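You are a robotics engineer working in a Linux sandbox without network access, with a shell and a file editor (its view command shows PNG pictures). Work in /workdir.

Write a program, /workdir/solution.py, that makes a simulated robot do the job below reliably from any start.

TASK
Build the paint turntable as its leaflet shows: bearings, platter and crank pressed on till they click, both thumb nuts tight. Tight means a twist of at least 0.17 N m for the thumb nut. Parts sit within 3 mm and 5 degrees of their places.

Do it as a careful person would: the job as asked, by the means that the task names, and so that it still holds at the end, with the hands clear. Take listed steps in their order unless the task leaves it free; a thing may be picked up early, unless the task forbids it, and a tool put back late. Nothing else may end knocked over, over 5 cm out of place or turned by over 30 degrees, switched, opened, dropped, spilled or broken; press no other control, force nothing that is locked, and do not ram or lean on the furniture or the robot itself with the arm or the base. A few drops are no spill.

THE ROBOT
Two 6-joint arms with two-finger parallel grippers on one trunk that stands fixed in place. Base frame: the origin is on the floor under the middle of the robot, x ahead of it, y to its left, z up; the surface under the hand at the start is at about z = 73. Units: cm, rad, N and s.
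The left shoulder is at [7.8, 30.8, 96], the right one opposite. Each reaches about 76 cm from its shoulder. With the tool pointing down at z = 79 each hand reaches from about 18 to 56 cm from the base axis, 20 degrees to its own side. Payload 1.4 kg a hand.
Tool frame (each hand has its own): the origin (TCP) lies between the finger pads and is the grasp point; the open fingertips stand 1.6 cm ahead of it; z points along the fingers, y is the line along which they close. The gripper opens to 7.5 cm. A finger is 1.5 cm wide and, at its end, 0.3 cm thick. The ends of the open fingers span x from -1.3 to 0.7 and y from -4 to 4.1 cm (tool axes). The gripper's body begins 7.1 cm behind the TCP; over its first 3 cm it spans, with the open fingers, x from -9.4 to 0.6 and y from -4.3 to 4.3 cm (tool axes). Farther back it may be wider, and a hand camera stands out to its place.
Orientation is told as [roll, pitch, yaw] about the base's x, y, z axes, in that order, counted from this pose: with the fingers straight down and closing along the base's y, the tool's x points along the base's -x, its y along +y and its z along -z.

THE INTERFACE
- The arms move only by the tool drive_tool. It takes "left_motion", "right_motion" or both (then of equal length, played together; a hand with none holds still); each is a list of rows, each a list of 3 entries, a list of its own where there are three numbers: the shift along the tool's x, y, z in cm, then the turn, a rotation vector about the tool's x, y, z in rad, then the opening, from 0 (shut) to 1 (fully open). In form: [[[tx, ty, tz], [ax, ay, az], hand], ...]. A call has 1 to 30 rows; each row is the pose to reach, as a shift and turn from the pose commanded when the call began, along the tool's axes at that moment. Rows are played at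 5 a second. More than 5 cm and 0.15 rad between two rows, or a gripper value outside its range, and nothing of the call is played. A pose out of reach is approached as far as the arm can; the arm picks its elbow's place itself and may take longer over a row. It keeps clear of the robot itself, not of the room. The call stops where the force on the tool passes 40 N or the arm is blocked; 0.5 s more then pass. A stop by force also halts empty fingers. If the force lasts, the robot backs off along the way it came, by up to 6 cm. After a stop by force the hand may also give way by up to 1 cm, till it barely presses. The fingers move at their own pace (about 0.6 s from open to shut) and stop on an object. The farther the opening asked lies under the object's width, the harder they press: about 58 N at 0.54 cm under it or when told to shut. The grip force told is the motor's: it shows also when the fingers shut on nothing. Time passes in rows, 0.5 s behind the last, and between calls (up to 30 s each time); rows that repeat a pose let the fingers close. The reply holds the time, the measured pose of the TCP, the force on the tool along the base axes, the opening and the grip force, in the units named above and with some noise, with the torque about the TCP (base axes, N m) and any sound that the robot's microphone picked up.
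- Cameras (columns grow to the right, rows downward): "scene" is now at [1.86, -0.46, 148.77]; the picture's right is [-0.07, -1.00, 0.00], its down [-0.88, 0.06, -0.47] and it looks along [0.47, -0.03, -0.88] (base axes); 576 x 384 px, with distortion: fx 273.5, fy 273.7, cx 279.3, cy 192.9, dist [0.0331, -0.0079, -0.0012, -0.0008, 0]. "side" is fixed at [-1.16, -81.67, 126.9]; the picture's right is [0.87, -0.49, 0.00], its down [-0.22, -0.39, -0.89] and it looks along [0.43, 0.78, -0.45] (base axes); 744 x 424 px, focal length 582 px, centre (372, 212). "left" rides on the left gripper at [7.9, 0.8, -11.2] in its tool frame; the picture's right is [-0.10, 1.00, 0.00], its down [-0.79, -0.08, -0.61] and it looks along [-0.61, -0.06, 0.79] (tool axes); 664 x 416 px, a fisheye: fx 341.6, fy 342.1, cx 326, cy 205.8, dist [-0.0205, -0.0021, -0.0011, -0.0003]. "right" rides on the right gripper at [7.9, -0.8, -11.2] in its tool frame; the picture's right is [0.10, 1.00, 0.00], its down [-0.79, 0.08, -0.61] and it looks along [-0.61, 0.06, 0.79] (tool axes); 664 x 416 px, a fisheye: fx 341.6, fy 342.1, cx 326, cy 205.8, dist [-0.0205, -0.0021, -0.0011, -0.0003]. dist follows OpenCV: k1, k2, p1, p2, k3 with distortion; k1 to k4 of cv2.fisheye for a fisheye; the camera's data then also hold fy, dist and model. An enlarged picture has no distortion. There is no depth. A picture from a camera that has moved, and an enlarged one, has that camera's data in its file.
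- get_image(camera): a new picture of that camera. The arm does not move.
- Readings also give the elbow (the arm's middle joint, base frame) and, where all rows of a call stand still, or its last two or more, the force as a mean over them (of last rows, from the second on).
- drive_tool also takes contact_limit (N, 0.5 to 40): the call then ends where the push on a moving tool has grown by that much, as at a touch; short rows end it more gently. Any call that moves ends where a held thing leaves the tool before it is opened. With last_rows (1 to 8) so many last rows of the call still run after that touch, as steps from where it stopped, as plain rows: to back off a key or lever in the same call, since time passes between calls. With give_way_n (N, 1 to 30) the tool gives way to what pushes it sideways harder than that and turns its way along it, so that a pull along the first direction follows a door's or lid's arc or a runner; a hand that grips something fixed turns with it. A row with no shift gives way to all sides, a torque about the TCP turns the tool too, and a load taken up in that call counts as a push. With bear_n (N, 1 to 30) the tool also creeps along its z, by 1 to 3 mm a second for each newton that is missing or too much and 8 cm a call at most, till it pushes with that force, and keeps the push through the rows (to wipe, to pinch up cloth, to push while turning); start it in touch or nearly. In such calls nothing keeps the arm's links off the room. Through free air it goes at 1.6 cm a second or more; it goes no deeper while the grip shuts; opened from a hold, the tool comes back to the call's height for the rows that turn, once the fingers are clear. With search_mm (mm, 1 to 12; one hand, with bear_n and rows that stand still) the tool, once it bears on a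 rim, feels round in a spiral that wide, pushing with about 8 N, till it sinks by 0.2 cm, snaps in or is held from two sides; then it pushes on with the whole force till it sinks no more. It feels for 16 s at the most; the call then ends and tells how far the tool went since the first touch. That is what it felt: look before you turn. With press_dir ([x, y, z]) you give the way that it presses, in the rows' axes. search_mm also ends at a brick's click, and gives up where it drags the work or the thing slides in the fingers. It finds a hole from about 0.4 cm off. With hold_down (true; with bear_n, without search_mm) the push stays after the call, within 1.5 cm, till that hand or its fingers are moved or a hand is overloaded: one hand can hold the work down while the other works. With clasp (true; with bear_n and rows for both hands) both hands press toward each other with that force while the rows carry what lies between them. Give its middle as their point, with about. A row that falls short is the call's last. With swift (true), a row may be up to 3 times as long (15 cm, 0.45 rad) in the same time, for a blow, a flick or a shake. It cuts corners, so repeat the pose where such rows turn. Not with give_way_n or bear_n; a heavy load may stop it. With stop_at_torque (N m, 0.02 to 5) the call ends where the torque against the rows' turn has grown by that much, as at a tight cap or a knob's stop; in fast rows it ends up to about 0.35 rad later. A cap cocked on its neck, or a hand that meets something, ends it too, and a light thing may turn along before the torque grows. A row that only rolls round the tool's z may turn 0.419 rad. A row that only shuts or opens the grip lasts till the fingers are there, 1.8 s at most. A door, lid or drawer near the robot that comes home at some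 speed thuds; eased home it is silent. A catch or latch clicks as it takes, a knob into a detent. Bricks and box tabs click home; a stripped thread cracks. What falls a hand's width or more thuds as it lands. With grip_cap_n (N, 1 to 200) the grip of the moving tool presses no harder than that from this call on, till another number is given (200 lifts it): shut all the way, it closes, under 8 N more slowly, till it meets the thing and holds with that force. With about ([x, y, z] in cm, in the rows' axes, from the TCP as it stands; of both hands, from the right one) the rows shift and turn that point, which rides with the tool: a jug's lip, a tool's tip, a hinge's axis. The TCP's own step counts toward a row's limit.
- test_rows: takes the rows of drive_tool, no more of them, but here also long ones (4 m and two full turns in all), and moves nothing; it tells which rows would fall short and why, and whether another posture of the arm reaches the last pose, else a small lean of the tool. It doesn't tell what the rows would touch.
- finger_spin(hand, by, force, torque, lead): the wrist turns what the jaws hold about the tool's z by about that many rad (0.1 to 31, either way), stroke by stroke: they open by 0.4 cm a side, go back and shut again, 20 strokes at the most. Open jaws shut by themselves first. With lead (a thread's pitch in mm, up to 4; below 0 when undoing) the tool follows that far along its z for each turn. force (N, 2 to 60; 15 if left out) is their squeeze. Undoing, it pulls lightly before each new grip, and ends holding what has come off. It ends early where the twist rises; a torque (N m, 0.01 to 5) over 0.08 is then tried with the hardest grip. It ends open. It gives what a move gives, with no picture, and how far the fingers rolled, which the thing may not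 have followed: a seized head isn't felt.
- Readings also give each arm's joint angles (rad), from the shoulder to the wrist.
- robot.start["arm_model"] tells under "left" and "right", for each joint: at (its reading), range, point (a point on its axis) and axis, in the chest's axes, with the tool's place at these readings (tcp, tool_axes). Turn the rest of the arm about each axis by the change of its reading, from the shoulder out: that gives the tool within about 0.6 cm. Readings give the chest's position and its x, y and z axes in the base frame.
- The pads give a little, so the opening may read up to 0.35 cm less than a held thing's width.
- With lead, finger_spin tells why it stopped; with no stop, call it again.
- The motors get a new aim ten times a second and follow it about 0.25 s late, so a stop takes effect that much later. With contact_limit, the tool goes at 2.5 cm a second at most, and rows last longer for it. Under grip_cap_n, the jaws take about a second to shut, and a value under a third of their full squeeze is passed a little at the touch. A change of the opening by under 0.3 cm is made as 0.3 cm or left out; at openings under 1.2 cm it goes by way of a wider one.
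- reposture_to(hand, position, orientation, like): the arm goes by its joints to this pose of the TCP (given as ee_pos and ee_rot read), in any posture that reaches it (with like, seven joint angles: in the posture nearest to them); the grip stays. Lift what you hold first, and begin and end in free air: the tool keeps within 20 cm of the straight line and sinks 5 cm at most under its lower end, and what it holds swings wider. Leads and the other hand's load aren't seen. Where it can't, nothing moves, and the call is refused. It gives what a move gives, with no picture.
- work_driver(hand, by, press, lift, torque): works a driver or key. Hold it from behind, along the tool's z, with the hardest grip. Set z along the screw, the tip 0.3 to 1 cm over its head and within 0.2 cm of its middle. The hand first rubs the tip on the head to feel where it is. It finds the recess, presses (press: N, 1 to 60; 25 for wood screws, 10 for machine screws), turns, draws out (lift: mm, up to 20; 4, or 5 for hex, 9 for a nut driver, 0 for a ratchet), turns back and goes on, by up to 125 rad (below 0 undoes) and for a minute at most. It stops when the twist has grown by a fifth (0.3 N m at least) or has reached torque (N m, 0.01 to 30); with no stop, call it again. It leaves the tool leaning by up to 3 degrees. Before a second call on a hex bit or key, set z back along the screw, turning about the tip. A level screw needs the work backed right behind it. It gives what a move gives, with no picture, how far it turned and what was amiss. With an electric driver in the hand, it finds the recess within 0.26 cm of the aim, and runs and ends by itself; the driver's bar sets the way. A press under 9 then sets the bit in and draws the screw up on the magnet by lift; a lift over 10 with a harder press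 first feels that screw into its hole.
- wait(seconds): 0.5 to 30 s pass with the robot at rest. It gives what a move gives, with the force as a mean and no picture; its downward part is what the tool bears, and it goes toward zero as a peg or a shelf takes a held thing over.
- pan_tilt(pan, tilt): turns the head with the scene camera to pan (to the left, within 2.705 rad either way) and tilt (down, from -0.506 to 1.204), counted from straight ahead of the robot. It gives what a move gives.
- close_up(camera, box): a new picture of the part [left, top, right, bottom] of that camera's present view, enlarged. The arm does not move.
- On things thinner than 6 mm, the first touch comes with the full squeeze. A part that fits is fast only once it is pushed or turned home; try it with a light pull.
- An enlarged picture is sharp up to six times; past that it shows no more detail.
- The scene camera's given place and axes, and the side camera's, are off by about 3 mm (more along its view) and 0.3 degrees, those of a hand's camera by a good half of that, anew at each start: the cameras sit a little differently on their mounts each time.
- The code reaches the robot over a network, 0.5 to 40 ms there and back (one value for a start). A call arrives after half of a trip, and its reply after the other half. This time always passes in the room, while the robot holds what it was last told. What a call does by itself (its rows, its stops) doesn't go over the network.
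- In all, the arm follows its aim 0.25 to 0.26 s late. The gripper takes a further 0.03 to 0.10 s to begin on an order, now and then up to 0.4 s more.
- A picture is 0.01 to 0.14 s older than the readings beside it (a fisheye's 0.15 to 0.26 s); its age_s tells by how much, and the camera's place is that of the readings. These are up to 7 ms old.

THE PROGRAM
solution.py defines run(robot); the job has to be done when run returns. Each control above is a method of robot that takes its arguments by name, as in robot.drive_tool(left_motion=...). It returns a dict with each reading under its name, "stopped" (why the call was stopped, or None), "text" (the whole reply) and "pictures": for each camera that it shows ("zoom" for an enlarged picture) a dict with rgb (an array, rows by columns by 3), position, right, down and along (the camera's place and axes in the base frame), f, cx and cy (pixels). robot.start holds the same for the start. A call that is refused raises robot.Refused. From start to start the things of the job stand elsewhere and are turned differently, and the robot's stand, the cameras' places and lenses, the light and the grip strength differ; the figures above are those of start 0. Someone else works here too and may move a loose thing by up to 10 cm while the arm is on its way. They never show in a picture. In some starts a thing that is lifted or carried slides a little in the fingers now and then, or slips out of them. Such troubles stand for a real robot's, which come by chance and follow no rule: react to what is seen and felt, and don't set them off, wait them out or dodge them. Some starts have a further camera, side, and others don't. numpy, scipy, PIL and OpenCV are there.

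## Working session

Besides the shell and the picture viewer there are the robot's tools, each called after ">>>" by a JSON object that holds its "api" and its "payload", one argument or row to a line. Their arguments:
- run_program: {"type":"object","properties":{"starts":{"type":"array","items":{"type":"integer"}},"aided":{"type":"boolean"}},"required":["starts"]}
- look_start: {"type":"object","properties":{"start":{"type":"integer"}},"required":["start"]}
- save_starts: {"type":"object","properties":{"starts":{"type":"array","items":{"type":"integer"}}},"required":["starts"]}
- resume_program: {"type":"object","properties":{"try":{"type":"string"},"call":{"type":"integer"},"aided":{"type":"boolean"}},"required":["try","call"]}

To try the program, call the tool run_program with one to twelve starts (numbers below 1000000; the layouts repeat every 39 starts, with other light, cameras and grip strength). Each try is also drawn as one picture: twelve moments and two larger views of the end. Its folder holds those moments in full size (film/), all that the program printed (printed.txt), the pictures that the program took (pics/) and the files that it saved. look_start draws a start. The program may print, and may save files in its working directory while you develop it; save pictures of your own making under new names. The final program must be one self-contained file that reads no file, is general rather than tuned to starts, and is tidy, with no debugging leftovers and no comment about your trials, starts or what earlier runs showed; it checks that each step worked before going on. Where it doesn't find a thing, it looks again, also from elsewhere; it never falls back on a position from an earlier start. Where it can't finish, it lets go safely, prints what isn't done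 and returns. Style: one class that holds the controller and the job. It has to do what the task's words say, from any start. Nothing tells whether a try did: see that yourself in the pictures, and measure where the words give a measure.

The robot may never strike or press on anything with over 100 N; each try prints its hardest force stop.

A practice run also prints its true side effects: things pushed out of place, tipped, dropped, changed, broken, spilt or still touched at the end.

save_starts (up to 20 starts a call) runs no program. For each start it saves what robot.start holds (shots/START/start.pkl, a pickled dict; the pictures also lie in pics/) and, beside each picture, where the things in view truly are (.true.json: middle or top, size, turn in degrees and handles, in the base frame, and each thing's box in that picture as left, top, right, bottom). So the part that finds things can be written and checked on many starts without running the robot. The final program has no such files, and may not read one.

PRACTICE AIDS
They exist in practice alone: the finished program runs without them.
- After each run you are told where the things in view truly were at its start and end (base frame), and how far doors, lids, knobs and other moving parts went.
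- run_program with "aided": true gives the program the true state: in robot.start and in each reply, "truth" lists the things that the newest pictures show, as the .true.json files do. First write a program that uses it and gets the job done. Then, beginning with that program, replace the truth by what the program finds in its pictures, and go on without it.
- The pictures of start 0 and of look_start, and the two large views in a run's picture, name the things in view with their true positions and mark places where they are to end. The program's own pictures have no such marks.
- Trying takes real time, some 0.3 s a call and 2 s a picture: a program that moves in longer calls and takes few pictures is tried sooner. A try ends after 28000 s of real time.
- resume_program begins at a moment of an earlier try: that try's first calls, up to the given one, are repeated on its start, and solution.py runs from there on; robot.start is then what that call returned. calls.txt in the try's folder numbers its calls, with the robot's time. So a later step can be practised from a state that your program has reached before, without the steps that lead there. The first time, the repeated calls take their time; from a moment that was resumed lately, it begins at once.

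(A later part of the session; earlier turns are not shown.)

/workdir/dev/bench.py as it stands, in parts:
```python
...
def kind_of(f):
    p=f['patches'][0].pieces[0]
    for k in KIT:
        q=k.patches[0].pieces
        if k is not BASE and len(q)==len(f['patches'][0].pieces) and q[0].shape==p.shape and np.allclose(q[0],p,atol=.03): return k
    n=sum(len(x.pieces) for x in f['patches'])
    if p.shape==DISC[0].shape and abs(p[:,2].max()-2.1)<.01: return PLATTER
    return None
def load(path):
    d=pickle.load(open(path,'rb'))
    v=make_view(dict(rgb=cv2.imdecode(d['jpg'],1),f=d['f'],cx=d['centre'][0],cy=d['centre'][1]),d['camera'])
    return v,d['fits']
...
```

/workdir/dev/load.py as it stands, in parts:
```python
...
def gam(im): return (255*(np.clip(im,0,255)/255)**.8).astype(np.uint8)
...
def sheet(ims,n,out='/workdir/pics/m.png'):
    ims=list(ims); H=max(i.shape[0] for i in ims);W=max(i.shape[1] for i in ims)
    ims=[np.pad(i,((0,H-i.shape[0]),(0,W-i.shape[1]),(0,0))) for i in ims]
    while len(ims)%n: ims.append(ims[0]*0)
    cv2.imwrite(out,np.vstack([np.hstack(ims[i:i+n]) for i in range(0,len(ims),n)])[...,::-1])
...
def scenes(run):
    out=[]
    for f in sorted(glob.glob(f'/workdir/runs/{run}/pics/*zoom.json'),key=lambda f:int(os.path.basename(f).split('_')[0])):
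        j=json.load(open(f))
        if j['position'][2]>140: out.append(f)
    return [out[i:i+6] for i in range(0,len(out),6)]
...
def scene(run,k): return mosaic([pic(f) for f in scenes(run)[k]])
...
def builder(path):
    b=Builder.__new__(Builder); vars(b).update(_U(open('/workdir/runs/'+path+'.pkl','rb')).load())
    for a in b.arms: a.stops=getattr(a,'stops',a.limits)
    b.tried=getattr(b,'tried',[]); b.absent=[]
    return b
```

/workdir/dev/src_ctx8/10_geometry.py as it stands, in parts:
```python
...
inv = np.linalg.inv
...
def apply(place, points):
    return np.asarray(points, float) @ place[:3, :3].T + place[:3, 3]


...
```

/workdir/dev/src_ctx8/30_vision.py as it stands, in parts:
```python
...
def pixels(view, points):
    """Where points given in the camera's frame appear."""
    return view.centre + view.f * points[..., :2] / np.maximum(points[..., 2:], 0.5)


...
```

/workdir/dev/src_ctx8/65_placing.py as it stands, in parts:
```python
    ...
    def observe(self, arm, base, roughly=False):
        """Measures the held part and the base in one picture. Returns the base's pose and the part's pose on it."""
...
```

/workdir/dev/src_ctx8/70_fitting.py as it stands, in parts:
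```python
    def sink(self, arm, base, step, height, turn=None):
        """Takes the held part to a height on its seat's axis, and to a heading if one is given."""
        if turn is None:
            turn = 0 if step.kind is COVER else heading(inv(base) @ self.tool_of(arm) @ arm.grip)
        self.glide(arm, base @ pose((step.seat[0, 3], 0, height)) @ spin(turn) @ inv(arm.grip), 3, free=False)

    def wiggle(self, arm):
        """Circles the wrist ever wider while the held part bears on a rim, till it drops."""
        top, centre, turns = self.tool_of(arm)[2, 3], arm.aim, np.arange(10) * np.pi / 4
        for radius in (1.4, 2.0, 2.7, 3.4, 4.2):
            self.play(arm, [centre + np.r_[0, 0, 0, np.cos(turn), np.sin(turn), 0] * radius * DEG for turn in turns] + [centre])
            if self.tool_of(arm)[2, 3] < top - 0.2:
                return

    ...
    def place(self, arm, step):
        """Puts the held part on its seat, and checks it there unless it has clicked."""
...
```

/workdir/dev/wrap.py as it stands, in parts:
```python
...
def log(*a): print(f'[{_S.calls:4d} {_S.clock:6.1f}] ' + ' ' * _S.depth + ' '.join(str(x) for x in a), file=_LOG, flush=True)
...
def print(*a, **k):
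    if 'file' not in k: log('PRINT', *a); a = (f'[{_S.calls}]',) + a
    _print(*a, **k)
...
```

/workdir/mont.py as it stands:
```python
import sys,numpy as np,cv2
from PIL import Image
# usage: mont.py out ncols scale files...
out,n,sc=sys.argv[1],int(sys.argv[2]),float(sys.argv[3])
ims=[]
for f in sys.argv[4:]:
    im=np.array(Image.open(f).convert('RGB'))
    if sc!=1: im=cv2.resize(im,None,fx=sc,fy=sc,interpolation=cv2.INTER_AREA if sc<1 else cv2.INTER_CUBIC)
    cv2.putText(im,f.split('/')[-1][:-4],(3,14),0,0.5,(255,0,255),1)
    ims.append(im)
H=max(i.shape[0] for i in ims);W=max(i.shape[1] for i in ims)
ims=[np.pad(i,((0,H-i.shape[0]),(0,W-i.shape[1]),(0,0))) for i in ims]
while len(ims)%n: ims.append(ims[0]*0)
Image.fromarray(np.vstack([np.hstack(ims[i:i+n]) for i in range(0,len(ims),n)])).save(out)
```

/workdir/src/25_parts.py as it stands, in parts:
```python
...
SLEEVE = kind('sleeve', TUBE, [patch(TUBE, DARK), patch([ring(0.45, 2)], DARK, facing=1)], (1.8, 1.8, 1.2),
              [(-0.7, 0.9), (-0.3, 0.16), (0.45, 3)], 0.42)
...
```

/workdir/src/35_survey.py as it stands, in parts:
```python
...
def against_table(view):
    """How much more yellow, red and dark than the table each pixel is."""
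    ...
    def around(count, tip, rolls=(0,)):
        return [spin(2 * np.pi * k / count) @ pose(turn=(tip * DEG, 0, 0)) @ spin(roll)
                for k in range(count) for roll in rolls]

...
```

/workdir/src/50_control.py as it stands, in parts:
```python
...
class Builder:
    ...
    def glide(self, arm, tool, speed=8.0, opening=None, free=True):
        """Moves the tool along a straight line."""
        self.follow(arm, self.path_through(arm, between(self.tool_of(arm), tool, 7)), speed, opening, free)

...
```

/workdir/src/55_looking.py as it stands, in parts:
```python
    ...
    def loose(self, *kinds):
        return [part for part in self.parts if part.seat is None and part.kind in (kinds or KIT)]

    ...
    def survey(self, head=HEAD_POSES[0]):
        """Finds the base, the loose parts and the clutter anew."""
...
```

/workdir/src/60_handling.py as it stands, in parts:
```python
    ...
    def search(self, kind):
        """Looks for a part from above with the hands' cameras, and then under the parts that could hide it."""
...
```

```bash
cd /workdir && cp solution.py dev/sol_040.py && cp -r src dev/src_040; awk -F'[][ ]+' '$2>=520 && $2<=606' runs/040_start23/log.txt | cut -c1-210 | grep -v "travel\|pan_tilt" | tail -75
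```

```text
[ 551  676.6]      fit pic551 score 0.51 n 236 d(mm) [-0.28 -0.31  0.13] (deg) [-0.04  0.11 -0.  ] at [41.96 -6.46 74.27] lean 0.3
[ 551  676.6]      fit pic551 score 0.51 n 393 d(mm) [ 0.16  0.45 -0.16] (deg) [ 0.01  0.09 -0.07] at [42.48 -2.65 74.73] lean 0.1
[ 551  676.6]     observe(left, False)  w 1.48 F [-3.4, 4.1, -0.2] part [9.65 0.06 4.29] lean 0.4 hd 89.0
[ 553  678.9]     nudge(left, [0.43 0.02 2.55], [ 41.24 -12.04  78.55], None, 9)  w 1.48 F [-3.7, 5.0, -0.6] pulses 2 d(mm) [ 1.08 -1.32  4.89] brk [1.08 1.24 0.9 ]
[ 555  679.9]      fit pic555 score 0.78 n 108 d(mm) [-0.   -0.01 -0.  ] (deg) [-0.04  0.03 -0.  ] at [ 41.33 -12.19  79.05] lean 0.6
[ 555  679.9]      fit pic555 score 0.60 n 191 d(mm) [ 0.   -0.55 -0.01] (deg) [ 0.03 -0.12  0.01] at [42.42 -2.64 74.72] lean 0.3
[ 555  679.9]      fit pic555 score 0.50 n 243 d(mm) [-0.26 -0.25  0.13] (deg) [0.07 0.09 0.05] at [41.94 -6.47 74.26] lean 0.3
[ 555  679.9]      fit pic555 score 0.51 n 393 d(mm) [ 0.13  0.4  -0.04] (deg) [-0.05  0.11 -0.08] at [42.46 -2.66 74.72] lean 0.2
[ 555  679.9]     observe(left, False)  w 1.48 F [-3.7, 6.0, -0.7] part [9.61 0.13 4.3 ] lean 0.5 hd 89.2
[ 556  682.0]    lower(left, 0.60, 1.00)  tcp [ 40.7  -11.84  81.18] w 1.48 F [-6.2, 7.8, 2.9] part [9.5  0.1  3.93] lean 0.3 hd 89.1
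[ 557  683.5]     glide(left, [ 40.62 -11.8   80.3 ], 3)  tcp [ 40.69 -11.89  81.17] w 1.48 F [2.2, -3.7, 7.8] err(mm) [ 0.72 -0.87  8.67] deg [-0.12 -0.23 -0.02]
[ 557  683.5]    sink(left, sleeve, 3.05)  w 1.48 F [2.2, -3.7, 7.8] part [9.56 0.09 3.92] lean 0.2 hd 89.2
[ 559  684.5]     fit pic559 score 0.80 n 108 d(mm) [-0.   -0.02  0.02] (deg) [-0.03  0.17 -0.01] at [ 41.29 -12.15  78.66] lean 0.2
[ 559  684.5]     fit pic559 score 0.60 n 183 d(mm) [-0.09 -0.82 -0.95] (deg) [-0.06 -0.1   0.12] at [42.38 -2.64 74.63] lean 0.3
[ 559  684.5]     fit pic559 score 0.50 n 241 d(mm) [-0.35 -0.37 -0.06] (deg) [0.04 0.13 0.01] at [41.91 -6.48 74.14] lean 0.4
[ 559  684.5]     fit pic559 score 0.51 n 384 d(mm) [ 0.21  0.48 -0.31] (deg) [-0.    0.09 -0.03] at [42.42 -2.67 74.59] lean 0.2
[ 559  684.5]    observe(left)  w 1.48 F [3.0, -4.1, 8.4] part [9.56 0.1  4.04] lean 0.1 hd 89.1
[ 562  693.1]    wiggle(left)  tcp [ 40.89 -12.58  80.44] w 1.48 F [-2.2, 2.1, 3.3]
[ 563  695.2]     glide(left, [ 40.6  -11.81  80.17], 3)  tcp [ 40.91 -12.61  80.58] w 1.48 F [4.4, -7.9, 0.3] err(mm) [ 3.05 -8.05  4.03] deg [ 1.41 -0.99 -0.4 ]
[ 563  695.2]    sink(left, sleeve, 3.05)  w 1.48 F [4.4, -7.9, 0.3] part [10.31  0.43  3.46] lean 1.8 hd 88.4
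[ 565  696.3]     fit pic565 score 0.71 n 108 d(mm) [ 0.02 -0.    0.01] (deg) [0.06 0.11 0.01] at [ 41.52 -12.94  78.09] lean 1.9
[ 565  696.3]     fit pic565 score 0.57 n 191 d(mm) [-0.83  0.61  1.39] (deg) [ 0.2  -0.13 -0.07] at [42.5  -2.59 74.73] lean 0.3
[ 565  696.3]     fit pic565 score 0.52 n 232 d(mm) [-0.25 -0.11  0.39] (deg) [ 0.11  0.15 -0.04] at [42.   -6.42 74.29] lean 0.4
[ 565  696.3]     fit pic565 score 0.50 n 388 d(mm) [0.08 0.39 0.15] (deg) [-0.    0.13 -0.13] at [42.53 -2.61 74.75] lean 0.2
[ 565  696.3]    observe(left)  w 1.48 F [4.7, -7.9, -0.6] part [10.38  0.38  3.31] lean 1.7 hd 88.5
[ 566  699.4]    glide(left, [ 40.66 -11.74  77.17], 3)  tcp [ 41.29 -12.06  77.26] w 1.48 F [1.5, -2.5, 4.1] err(mm) [ 6.26 -3.18  0.86] deg [ 0.06 -1.69  0.07]
[ 566  699.4]   sink(left, sleeve, -0.10)  w 1.48 F [1.5, -2.5, 4.1] part [9.73 0.73 0.  ] lean 1.7 hd 88.4
[ 566  699.4]   leave(left, sleeve)
[ 566  699.4]    let_go(left)
[ 569  703.0]   glide(left, [ 41.32 -12.07  79.82], 10.00)  tcp [ 41.3  -11.99  79.05] w 2.48 F [-1.1, 1.4, -2.4] err(mm) [-0.17  0.76 -7.63] deg [-0.12  0.41  0.04]
[ 571  704.0]    fit pic571 score 0.60 n 155 d(mm) [ 0.35 -1.16  2.12] (deg) [ 0.23 -0.35 -0.06] at [42.41 -2.63 74.81] lean 0.4
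[ 571  704.0]    fit pic571 score 0.43 n 227 d(mm) [-0.24  0.15  0.46] (deg) [0.22 0.12 0.05] at [41.88 -6.45 74.38] lean 0.4
[ 571  704.0]    fit pic571 score 0.47 n 350 d(mm) [0.06 0.13 0.12] (deg) [-0.06  0.1  -0.03] at [42.43 -2.64 74.82] lean 0.3
[ 571  704.0]    fit pic571 score 0.28 n 190 d(mm) [ 0.05 -0.02  7.57] (deg) [-0.72  0.33  0.01] at [ 41.15 -12.03  75.62] lean 1.0
[ 571  704.0]    !! inspect Setback the sleeve does not sit at its place
[ 571  704.0] PRINT Setback: the sleeve does not sit at its place.
[ 571  704.0] free_hands()
[ 573  708.1]  glide(left, [ 41.26 -11.94  83.73], 5)  tcp [ 41.29 -11.82  82.89] w 3.48 F [-0.7, 0.6, -3.9] err(mm) [ 0.28  1.29 -8.35] deg [-0.32  0.6   0.09]
[ 575  709.8]     > reposture_to None 
[ 575  709.8]  anchor(left)  tcp [ 41.17 -11.87  82.84] w 3.48 F [0.6, -0.9, -0.1]
[ 575  709.8] survey([-0.12,1.12])
[ 583  716.8]  collect(ns, arr)
[ 583  716.8]  =collect  missing 
[ 583  716.8] =survey  missing  base [42.43 -2.64 74.6 ] -97.7
[ 583  716.8] carry_out(sleeve)
[ 583  716.8]  second_opinion(sleeve)
[ 586  726.9]   fit pic586 score 0.61 n 195 d(mm) [ 0.23 -1.41 -1.6 ] (deg) [-0.14 -0.72 -0.11] at [42.28 -2.64 74.44] lean 0.7
[ 586  726.9]   fit pic586 score 0.37 n 243 d(mm) [-0.11  0.18  0.38] (deg) [0.14 0.02 0.21] at [42.23 -3.01 73.98] lean 0.6
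[ 586  726.9]   fit pic586 score 0.49 n 253 d(mm) [ 0.22 -0.02  0.15] (deg) [ 0.19 -0.2   0.22] at [41.76 -6.42 74.  ] lean 0.6
[ 586  726.9]   fit pic586 score 0.55 n 546 d(mm) [-0.04 -0.07  0.57] (deg) [-0.18  0.14 -0.02] at [42.28 -2.63 74.5 ] lean 0.7
[ 586  726.9]   fit pic586 score 0.05 n 189 d(mm) [0.01 0.08 3.45] (deg) [-0.77  0.53  0.  ] at [ 40.98 -12.01  74.94] lean 1.6
[ 586  726.9]   survey()
[ 594  732.8]    collect(ns, arr)
[ 594  732.8]    =collect  missing 
[ 594  732.8]   =survey  missing  base [42.28 -2.63 74.6 ] -97.9
[ 594  732.8]  fetch(sleeve)
[ 594  732.8]   set_aside([sleeve], sleeve)
[ 594  732.8]    !! set_aside Setback the sleeve is out of reach
[ 594  732.8] PRINT Setback: the sleeve is out of reach.
[ 594  732.8] free_hands()
[ 594  732.8] survey([0.10,1.00])
[ 601  738.7]  collect(ns, arr)
[ 601  738.7]  =collect  missing 
[ 601  738.7] =survey  missing  base [42.28 -2.63 74.6 ] -97.9
[ 601  738.7] carry_out(sleeve)
[ 601  738.7]  fetch(sleeve)
[ 601  738.7]   set_aside([sleeve], sleeve)
[ 601  738.7]    pick(left sleeve c6.0 w1.6 o3.4 tilt28 at [16.57 51.13 73.79] lean 88)
[ 604  747.5]     fit pic604 score 0.01 n 190 d(mm) [-0.31 -0.93  0.76] (deg) [ 0.09 -0.86  0.03] at [16.65 51.1  73.7 ] lean 87.8
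[ 604  747.5]     fit pic604 score 0.01 n 259 d(mm) [-1.11 -1.61 -0.04] (deg) [-0.02 -0.09 -0.02] at [17.44 50.99 73.  ] lean 0.1
[ 604  747.5]     fit pic604 score 0.01 n 190 d(mm) [ 1.38  0.19 -1.18] (deg) [-0.6   0.85 -0.01] at [17.7  52.26 73.81] lean 88.4
[ 604  747.5]     !! pick Setback the sleeve is not where it was
[ 604  747.5] PRINT Setback: the sleeve is not where it was.
[ 604  747.5] free_hands()
[ 606  751.0]  glide(left, [18.29 51.52 83.69], 5)  tcp [18.65 51.8  83.64] w 4.48 F [0.0, -0.9, -2.8] err(mm) [ 3.64  2.85 -0.43] deg [-0.42 -0.6  -0.28]
```

```bash
cd /workdir && grep -c "snap" runs/040_start*/log.txt; grep -n "snap\|carry_out" runs/040_start55/log.txt | cut -c1-150 | head -20
```

```text
runs/040_start13/log.txt:5
runs/040_start15/log.txt:5
runs/040_start17/log.txt:5
runs/040_start18/log.txt:5
runs/040_start19/log.txt:5
runs/040_start20/log.txt:5
runs/040_start22/log.txt:5
runs/040_start23/log.txt:3
runs/040_start24/log.txt:5
runs/040_start53/log.txt:5
runs/040_start55/log.txt:5
runs/040_start76/log.txt:5
31:[  40   60.3] carry_out(bearing)
107:[ 136  164.8]       > drive_tool None heard: snap
112:[ 139  168.2] carry_out(bearing)
165:[ 198  231.1]       > drive_tool None heard: snap
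170:[ 201  234.6] carry_out(bearing)
289:[ 287  354.8]       > drive_tool None heard: snap
294:[ 290  358.5] carry_out(blue gear)
342:[ 333  407.1] carry_out(yellow gear)
418:[ 397  478.1] carry_out(green gear)
491:[ 446  542.8] carry_out(sleeve)
552:[ 501  611.8] carry_out(sleeve)
667:[ 608  744.2] carry_out(cover)
725:[ 648  790.5] carry_out(thumb nut)
878:[ 800 1106.8] carry_out(thumb nut)
1032:[ 944 1419.1] carry_out(platter)
1086:[ 992 1480.5]       > drive_tool None heard: snap
1093:[ 997 1486.4] carry_out(crank)
1181:[1090 1609.3]       > drive_tool None heard: snap
```

```bash
cd /workdir && awk -F'[][ ]+' '$2>=528 && $2<=551' runs/040_start23/log.txt | cut -c1-200 | grep -v "fit pic\|pan_tilt"; python mont.py pics/m.png 3 0.7 runs/040_start23/v{547,555,559,565,571,586}.jpg; ls runs/040_start23/v5*.jpg | tr '\n' ' '
```

```text
[ 528  650.5]   inspect(left, sleeve)  seat 0.00 base [42.18 -2.6  74.62] -97.9 w 2.52
[ 529  652.6]  glide(left, [43.47  6.77 82.1 ], 10.00)  tcp [43.47  6.77 81.71] w 2.52 F [-1.1, -0.5, -3.3] err(mm) [-0.03  0.07 -3.84] deg [-0.16  0.13  0.01]
[ 529  652.6] CHECKPOINT 529
[ 529  652.6] carry_out(sleeve)
[ 529  652.6]  fetch(sleeve)
[ 529  652.6]   pick(left sleeve c3.1 w1.6 o3.4 tilt24 at [50.6  -0.21 73.  ] lean 0)
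[ 530  655.5]    travel(left, [0.62 0.97 1.09 0.69 1.69 0.39], 3.38)  tcp [50.06 -0.08 80.79] w 3.4 F [-7.4, 6.1, 0.5] q [35.55 55.41 62.81 39.59 97.31 22.9 ] miss [ 0.18 -0.05  0.33  0.05  0.45  0.58
[ 533  658.8]    glide(left, [49.81 -0.21 77.25], 5)  tcp [49.72 -0.16 77.26] w 3.4 F [0.4, 0.6, 2.6] err(mm) [-0.82  0.48  0.18] deg [-0.12  0.44  0.1 ]
[ 536  661.2]    glide(left, [49.65 -0.24 75.59], 5)  tcp [49.66 -0.09 75.54] w 3.4 F [0.2, -0.1, 1.9] err(mm) [ 0.11  1.51 -0.55] deg [-0.15 -0.03 -0.38]
[ 536  661.2]    close_in(left, [50.01 -0.34 74.5 ], 0.50)
[ 537  662.3]     nudge(left, [0.1  0.   1.15], [50.01 -0.34 74.5 ])  w 3.4 F [-6.5, 4.8, 0.2] pulses 1 d(mm) [-0.3  -0.01 -0.02] brk [1.17 1.51 0.9 ]
[ 537  662.3]    =close_in  w 3.4 F [-6.5, 4.8, 0.2] d(mm) [-0.3  -0.01 -0.02]
[ 539  665.4]    glide(left, [49.63 -0.23 81.11], 10.00)  tcp [49.68 -0.28 80.69] w 1.48 F [-0.8, 1.0, -2.6] err(mm) [ 0.5  -0.47 -4.21] deg [0.05 0.   0.1 ]
[ 542  667.4]  place(left, sleeve)
[ 542  667.4]   enter(left, sleeve)
[ 542  667.4]    carry_to(left, sleeve)
[ 543  669.5]     travel(left, [0.91 0.99 0.95 0.84 1.75 0.56])  tcp [ 40.05 -12.02  83.15] w 1.48 F [-5.6, 8.0, -1.2] q [52.29 56.7  54.77 47.45 99.86 32.42] miss [ 0.31 -0.23  0.57 -0.62 -0.19  0.07
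[ 543  669.5]    line_up(left, sleeve)
[ 546  671.5]     observe(left, True)  w 1.48 F [-6.9, 9.5, -0.4] part [ 9.75 -0.44  6.12] lean 0.2 hd 89.3
[ 547  673.5]     glide(left, [ 40.63 -11.9   81.36], 4)  tcp [ 40.61 -11.84  81.44] w 1.48 F [-0.3, -0.9, 2.9] err(mm) [-0.17  0.54  0.75] deg [ 0.06 -0.22  0.42]
[ 549  675.6]     nudge(left, [0.42 0.02 2.55], [ 41.17 -12.06  78.51], None, 9)  w 1.48 F [-2.3, 3.8, 0.1] pulses 2 d(mm) [ 1.25 -1.46  5.21] brk [1.08 1.34 0.9 ]
[ 551  676.6]     observe(left, False)  w 1.48 F [-3.4, 4.1, -0.2] part [9.65 0.06 4.29] lean 0.4 hd 89.0
runs/040_start23/v503.jpg runs/040_start23/v506.jpg runs/040_start23/v513.jpg runs/040_start23/v518.jpg runs/040_start23/v522.jpg runs/040_start23/v528.jpg runs/040_start23/v532.jpg runs/040_start23/v535.jpg runs/040_start23/v542.jpg runs/040_start23/v546.jpg runs/040_start23/v551.jpg runs/040_start23/v555.jpg runs/040_start23/v559.jpg runs/040_start23/v565.jpg runs/040_start23/v571.jpg runs/040_start23/v586.jpg Traceback (most recent call last):
  File "/workdir/mont.py", line 7, in <module>
    im=np.array(Image.open(f).convert('RGB'))
                ~~~~~~~~~~^^^
    fp = builtins.open(filename, "rb")
FileNotFoundError: [Errno 2] No such file or directory: 'runs/040_start23/v547.jpg'
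```

View /workdir/pics/m.png

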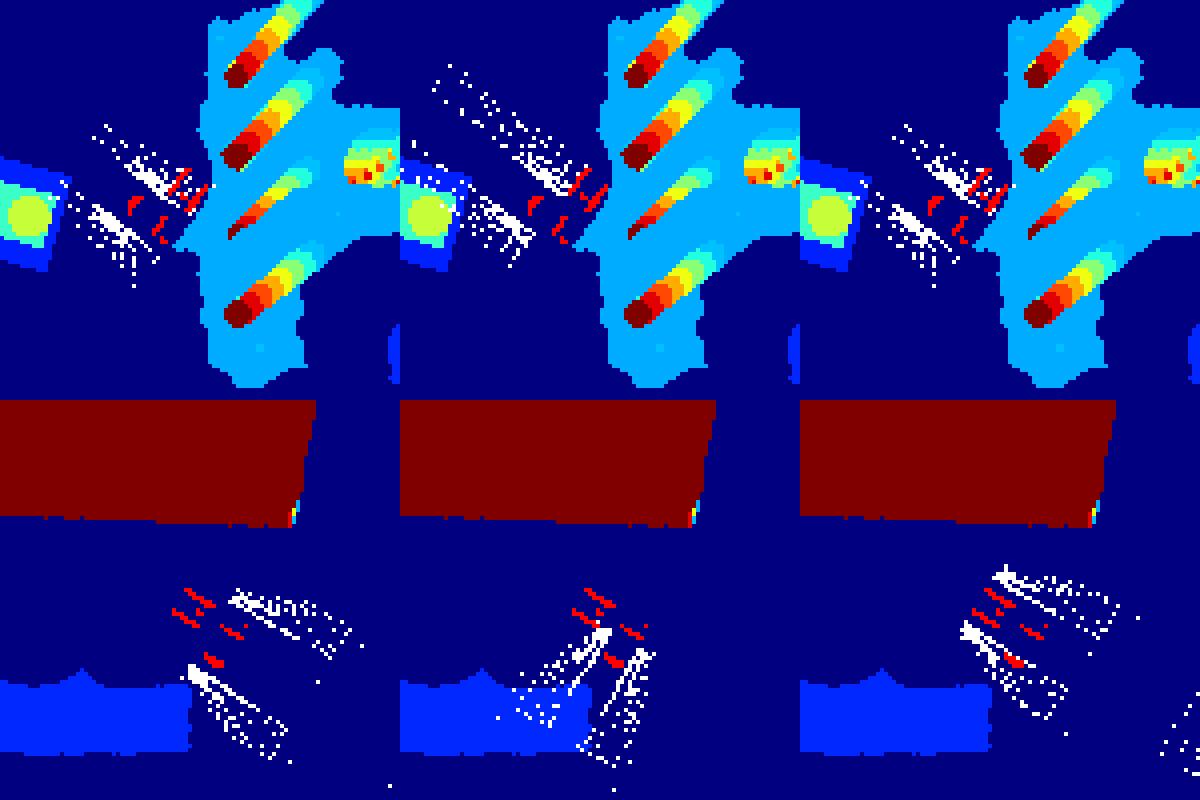

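```bash
cd /workdir && python - <<'EOF'
exec(open('/workdir/dev/bench.py').read())
ims=[]
for n in (551,555,559,565,571,586):
    v,F=load(f'/workdir/runs/040_start23/v{n}.pkl'); 
    p=[f for f in F if kind_of(f) is SLEEVE][0]['place'][:3,3]+[0,0,.3]
    d=SimpleNamespace(**vars(v)); d.image=cv2.imread(f'/workdir/runs/040_start23/v{n}.jpg')[...,::-1].astype(np.float32)
    ims.append(around(d,p,4,420))
sheet(ims,3)
EOF
```

```text
(no output)
```

View /workdir/pics/m.png

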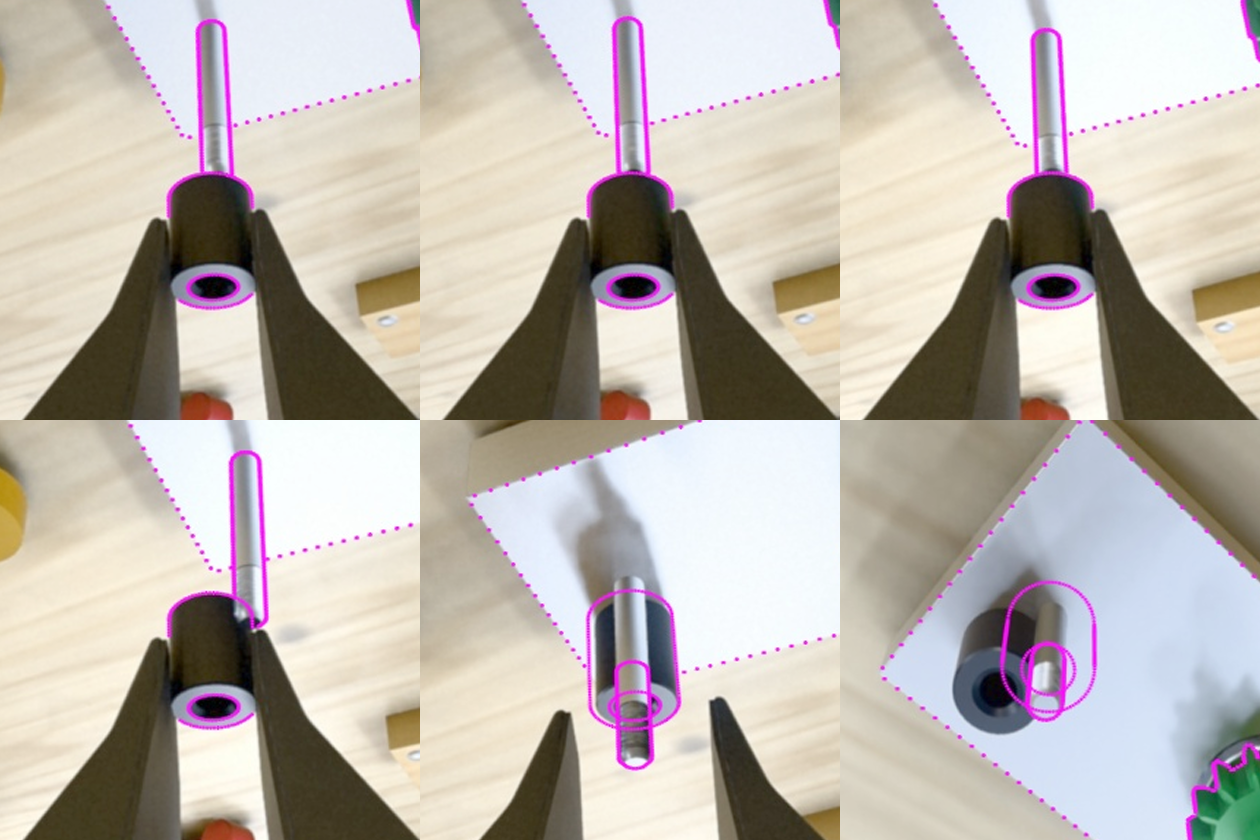

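```bash
cd /workdir && python - <<'EOF'
exec(open('/workdir/dev/bench.py').read())
import re
ims=[]; run='040_start23'; b=builder(run+'/ck0529'); n=len(scenes(run))
for k in (n-9,n-8,n-7,n-4):
    v=scene(run,k); t=against_table(v); b.scene_view=lambda *a:v; b.survey(); s=b.loose(SLEEVE)
    print(k,[(p.place[:3,3],round(p.score,2)) for p in s])
    im=gam(v.image)
    for p in s: cv2.circle(im,tuple(pixels(v,apply(inv(v.camera),p.place[:3,3])).astype(int)),30,(255,0,255),3)
    ims.append(cv2.resize(im,(800,372),interpolation=cv2.INTER_AREA))
sheet(ims,2)
for f in sorted(glob.glob('/workdir/runs/0[34][890]_*/log.txt')):
    L=open(f).read().split('\n')
    for i,l in enumerate(L):
        if 'wiggle(' in l:
            prev=[x for x in L[:i] if 'observe(' in x][-1]; nxt=[x for x in L[i:] if 'observe(' in x][:1]; kind=re.search(r'sink\(\w+, ([a-z ]+)',[x for x in L[:i] if 'sink(' in x][-1]).group(1)
            print(f[14:-8],kind,int(l[1:5])-int(prev[1:5]),re.search(r'part (\[.*?\])',prev).group(1),'->',nxt and re.search(r'part (\[.*?\])',nxt[0]).group(1))
EOF
grep -h "  enter(" runs/0[34][890]_*/log.txt | sed 's/.*, //' | sort | uniq -c
```

```text
5 [(array([ 48.9 , -48.31,  73.79]), 0.45)]
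6 [(array([16.57, 51.13, 73.79]), 0.45)]
7 [(array([ 48.96, -48.25,  73.79]), 0.46)]
10 [(array([ 48.97, -48.3 ,  73.79]), 0.43)]
038_start1 yellow gear 2 [ 0.42  0.09 -0.03] -> [ 0.44  0.07 -0.48]
038_start1 green gear 1 [3.9  0.19 0.21] -> [ 3.89 -0.   -0.51]
038_start1 sleeve 1 [-9.46 -0.01  3.77] -> [-9.35  0.53  3.01]
038_start1 thumb nut 5 [-9.65  0.23  3.82] -> [-9.5   0.11  3.46]
038_start21 green gear 1 [3.84 0.04 0.03] -> [ 3.85  0.04 -0.3 ]
038_start21 sleeve 3 [-9.49  0.03  3.98] -> [-9.34 -0.04  3.24]
038_start26 sleeve 1 [ 9.48 -0.04  3.58] -> [ 9.46 -0.03  3.16]
038_start5 sleeve 5 [ 9.49 -0.24  3.53] -> [ 9.29 -0.07  3.48]
039_start14 green gear 2 [3.87 0.08 0.1 ] -> [ 3.86  0.04 -0.51]
039_start3 green gear 1 [3.85 0.12 0.09] -> [ 3.82  0.06 -0.48]
039_start34 yellow gear 1 [ 0.4   0.01 -0.12] -> [ 0.39  0.02 -0.42]
039_start37 blue gear 4 [-4.28  0.06  0.13] -> [-4.29 -0.02 -0.36]
039_start37 sleeve 4 [-9.46  0.16  4.09] -> [-9.41 -0.09  3.08]
040_start13 sleeve 5 [9.38 0.16 4.12] -> [ 9.55 -0.08  3.17]
040_start13 thumb nut 5 [-9.41  0.02  3.58] -> [-9.41  0.02  3.58]
040_start13 thumb nut 5 [-9.41  0.02  3.58] -> [-9.42  0.02  3.56]
040_start13 thumb nut 5 [-9.41  0.02  3.57] -> [-9.41  0.03  3.56]
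040_start23 sleeve 3 [9.56 0.1  4.04] -> [10.38  0.38  3.31]
040_start53 sleeve 5 [9.47 0.1  3.88] -> [9.47 0.09 3.74]
040_start55 sleeve 5 [9.42 0.14 4.11] -> [ 9.74 -0.28  4.13]
040_start76 blue gear 2 [-4.31  0.03  0.13] -> [-4.28 -0.03 -0.46]
040_start76 green gear 1 [ 3.88 -0.03  0.04] -> [ 3.86 -0.03 -0.54]
     26 blue gear)
     24 cover)
     19 crank)
     25 green gear)
     21 platter)
     51 sleeve)
     45 thumb nut)
     26 yellow gear)
```

View /workdir/pics/m.png

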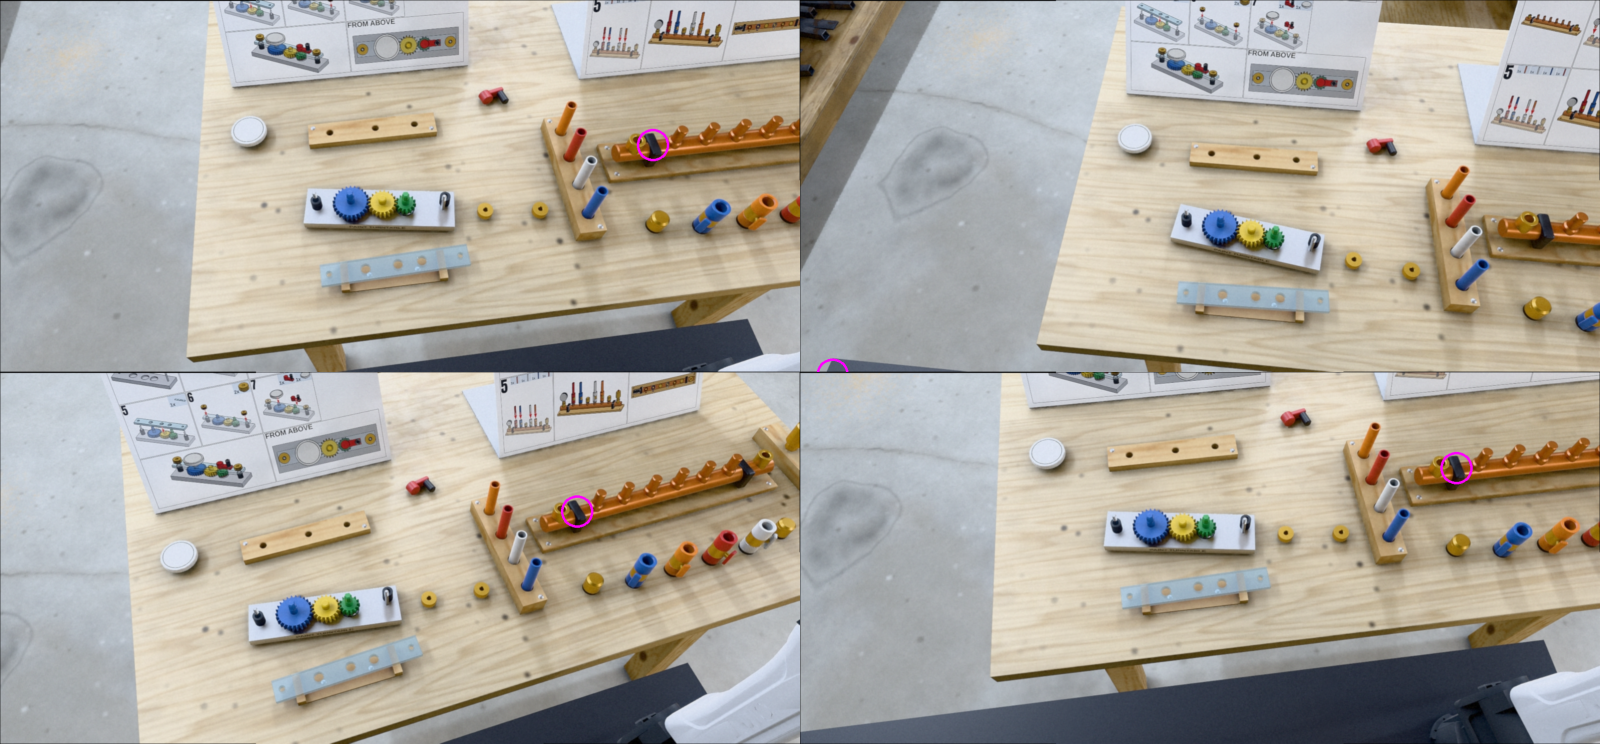

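```bash
cd /workdir && grep -h "STATE sleeve\|STATE nut" runs/039_start{6,8,9,11}/log.txt | sed 's/array([^)]*), //g' | cut -c14-120; python - <<'EOF'
import glob,re,numpy as np
np.set_printoptions(precision=2,suppress=True,linewidth=200)
Z={}
for f in sorted(glob.glob('/workdir/runs/0[34][890]_*/log.txt')):
    L=[l for l in open(f) if 'fit pic' not in l and 'glide(' not in l]
    for i,l in enumerate(L):
        m=re.search(r' sink\(\w+, ([a-z ]+)',l)
        if m and 'observe(' in L[i+1]:
            p=list(map(float,re.search(r'part \[(.*?)\]',L[i+1]).group(1).split())); Z.setdefault(m.group(1),[]).append(p)
for k,a in Z.items():
    a=np.array(a); print(k,np.sort(a[:,2])[::1 if len(a)<40 else 1])
EOF
for s in 17:105:290 24:325:336 23:405:418 15:465:476; do IFS=: read n a b <<< $s; echo == $n; awk -F'[][ ]+' -v a=$a -v b=$b '$2>=a && $2<=b' runs/040_start$n/log.txt | grep "pick(\|!!\|close_in\|inspect\|second_op\|snap\|push(" | cut -c1-190 | head -32; done
```

```text
 STATE nut2 tipped [(91, 0.69), (0, 0.62)]
 STATE nut2 tipped [(0, 0.65), (0, 0.63)]
 STATE nut2 dropped [(0, 0.65), (0, 0.63)]
 STATE sleeve1 tipped [(90, 0.69), (0, np.float64(0.73))]
 STATE sleeve1 dropped [(90, 0.69), (0, np.float64(0.73))]
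 STATE nut1 tipped [(89, 0.61), (0, 0.59)]
 STATE nut1 dropped [(89, 0.61), (0, 0.59)]
 STATE nut1 tipped [(0, 0.63), (90, 0.69)]
 STATE nut1 dropped [(0, 0.63), (90, 0.69)]
 STATE sleeve1 tipped [(90, 0.74), (0, 0.71)]
 STATE sleeve1 dropped [(90, 0.74), (0, 0.71)]
 STATE sleeve1 tipped [(89, 0.68), (0, 0.68)]
 STATE sleeve1 dropped [(89, 0.68), (0, 0.68)]
 STATE nut2 tipped [(89, 0.61), (0, 0.6)]
 STATE nut2 tipped [(0, 0.56), (0, 0.6)]
 STATE nut2 dropped [(0, 0.56), (0, 0.6)]
 STATE nut0 dropped [(0, 0.64), (0, 0.61)]
 STATE nut2 tipped [(0, 0.63), (91, 0.68)]
 STATE nut2 tipped [(0, 0.65), (0, 0.63)]
 STATE nut2 dropped [(0, 0.65), (0, 0.63)]
 STATE sleeve0 dropped [(89, 0.74), (0, np.float64(0.74))]
yellow gear [-0.52 -0.52 -0.51 -0.51 -0.5  -0.5  -0.49 -0.49 -0.48 -0.48 -0.48 -0.48 -0.47 -0.47 -0.46 -0.45 -0.44 -0.44 -0.42 -0.41 -0.39 -0.36 -0.29 -0.22 -0.22 -0.16 -0.14 -0.12 -0.03]
green gear [-0.54 -0.54 -0.53 -0.51 -0.51 -0.51 -0.49 -0.49 -0.49 -0.49 -0.49 -0.49 -0.48 -0.48 -0.48 -0.48 -0.45 -0.44 -0.43 -0.38 -0.33 -0.3  -0.3  -0.28 -0.24 -0.15  0.03  0.04  0.09  0.1   0.21]
sleeve [2.1  2.49 2.61 2.72 2.75 2.75 2.78 2.82 2.88 2.89 2.93 2.94 2.97 2.98 2.98 2.99 3.01 3.02 3.03 3.04 3.05 3.05 3.06 3.07 3.08 3.08 3.08 3.09 3.1  3.11 3.12 3.14 3.14 3.15 3.16 3.17 3.18 3.18 3.18
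 3.19 3.24 3.24 3.27 3.27 3.28 3.29 3.31 3.34 3.34 3.34 3.34 3.42 3.43 3.48 3.53 3.58 3.73 3.74 3.75 3.77 3.88 3.98 4.04 4.09 4.11 4.12 4.13]
cover [2.28 2.59 2.61 2.65 2.98 3.   3.05 3.05 3.06 3.1  3.1  3.11 3.11 3.13 3.14 3.15 3.15 3.19 3.19 3.2  3.22 3.24 3.24 3.27 3.28 3.96]
blue gear [-0.51 -0.5  -0.49 -0.49 -0.48 -0.47 -0.47 -0.46 -0.46 -0.46 -0.46 -0.45 -0.44 -0.44 -0.44 -0.42 -0.42 -0.41 -0.4  -0.4  -0.4  -0.38 -0.36 -0.36 -0.34 -0.32  0.13  0.13]
thumb nut [3.28 3.29 3.3  3.31 3.31 3.31 3.32 3.33 3.34 3.34 3.35 3.37 3.37 3.37 3.38 3.38 3.38 3.39 3.39 3.39 3.39 3.39 3.39 3.4  3.41 3.42 3.43 3.44 3.44 3.44 3.44 3.44 3.44 3.45 3.46 3.46 3.47 3.47 3.47
 3.47 3.49 3.5  3.54 3.55 3.55 3.56 3.56 3.57 3.58 3.58 3.58 3.82]
platter [3.16 3.17 3.18 3.18 3.18 3.19 3.21 3.22 3.22 3.24 3.3  3.31 3.32 3.32 3.34 3.36 3.4  3.41 3.46 3.48 3.48 3.86 3.88 3.91 3.93 3.93 3.94 3.94 3.95 3.98 3.98 3.99 3.99 4.   4.01 4.29 4.3 ]
crank [3.11 3.14 3.23 3.24 3.25 3.26 3.26 3.26 3.27 3.31 3.32 3.33 3.35 3.36 3.36 3.37 3.43 3.43 3.84 3.86 3.87 3.87 3.88 3.9  3.9  3.9  3.92 3.97 4.04 4.07 4.11]
== 17
[ 111  132.3]    !! inspect Setback the bearing does not sit at its place
[ 123  142.8]  second_opinion(bearing)
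[ 134  157.8]   pick(right bearing c2.0 w2.6 o4.4 tilt8 at [ 31.73 -25.46  73.  ] lean 0)
[ 141  172.1]    close_in(right, [ 31.21 -25.63  73.53], 0.50)
[ 141  172.1]    =close_in  w 4.39 F [1.5, -0.4, 3.4] d(mm) [-0.02 -0.01 -0.59]
[ 168  197.6]   inspect(right, bearing)  seat -0.50 base [ 39.01 -18.29  74.43] 85.6 w 3.47
[ 171  200.4]   inspect(right, bearing)  seat -0.50 base [ 38.86 -18.27  74.27] 85.5 w 1.56
[ 175  206.5]    push(right, 14)  w 1.56 F [-1.8, 0.3, 5.4]
[ 176  208.4]       > drive_tool None heard: snap
[ 176  208.4]    push(right, 21)  w 1.56 F [0.0, 1.0, 2.6]
[ 179  211.9]   pick(right bearing c3.0 w2.6 o4.4 tilt16 at [21.9  8.1 73. ] lean 0)
[ 187  222.2]    close_in(right, [21.48  9.01 74.13], 0.50)
[ 187  222.2]    =close_in  w 4.35 F [0.0, -0.4, 3.3] d(mm) [-0.61 -0.79 -0.18]
[ 268  301.3]   inspect(right, bearing)  seat -0.50 base [ 38.72 -18.06  74.41] 85.7 w 3.47
[ 271  304.4]   inspect(right, bearing)  seat -0.50 base [ 38.87 -17.96  74.33] 85.7 w 1.56
[ 277  312.4]       > drive_tool None heard: snap
[ 277  312.4]    push(right, 14)  w 1.56 F [1.8, 0.0, 4.4]
[ 280  315.9]   pick(left bearing c4.0 w2.6 o4.4 tilt24 at [49.76 10.41 73.  ] lean 0)
[ 284  325.9]    !! pick Setback the bearing is not where it was
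== 24
[ 329  376.8]    close_in(right, [ 64.75 -30.18  76.27], 0.20)
[ 333  381.6]    =close_in  w 4.45 F [2.6, -0.1, -3.7] d(mm) [-1.99 -0.38 -4.46]
[ 335  384.3]    !! pick Setback the fingers miss the green gear
== 23
[ 414  507.6]   pick(left green gear c2.0 w1.2 o4.5 tilt34 at [37.64 14.63 73.25] lean 40)
[ 417  519.1]    !! pick Setback the green gear is not where it was
== 15
[ 468  547.7]   inspect(right, cover)  seat 2.00 base [35.88 -4.82 74.95] -82.8 w 4.15
[ 469  549.3]   pick(right thumb nut c1.1 w2.4 o4.2 tilt0 at [ 47.69 -20.81  73.  ] lean 0)
[ 475  555.8]    !! pick Setback the thumb nut is not where it was
```

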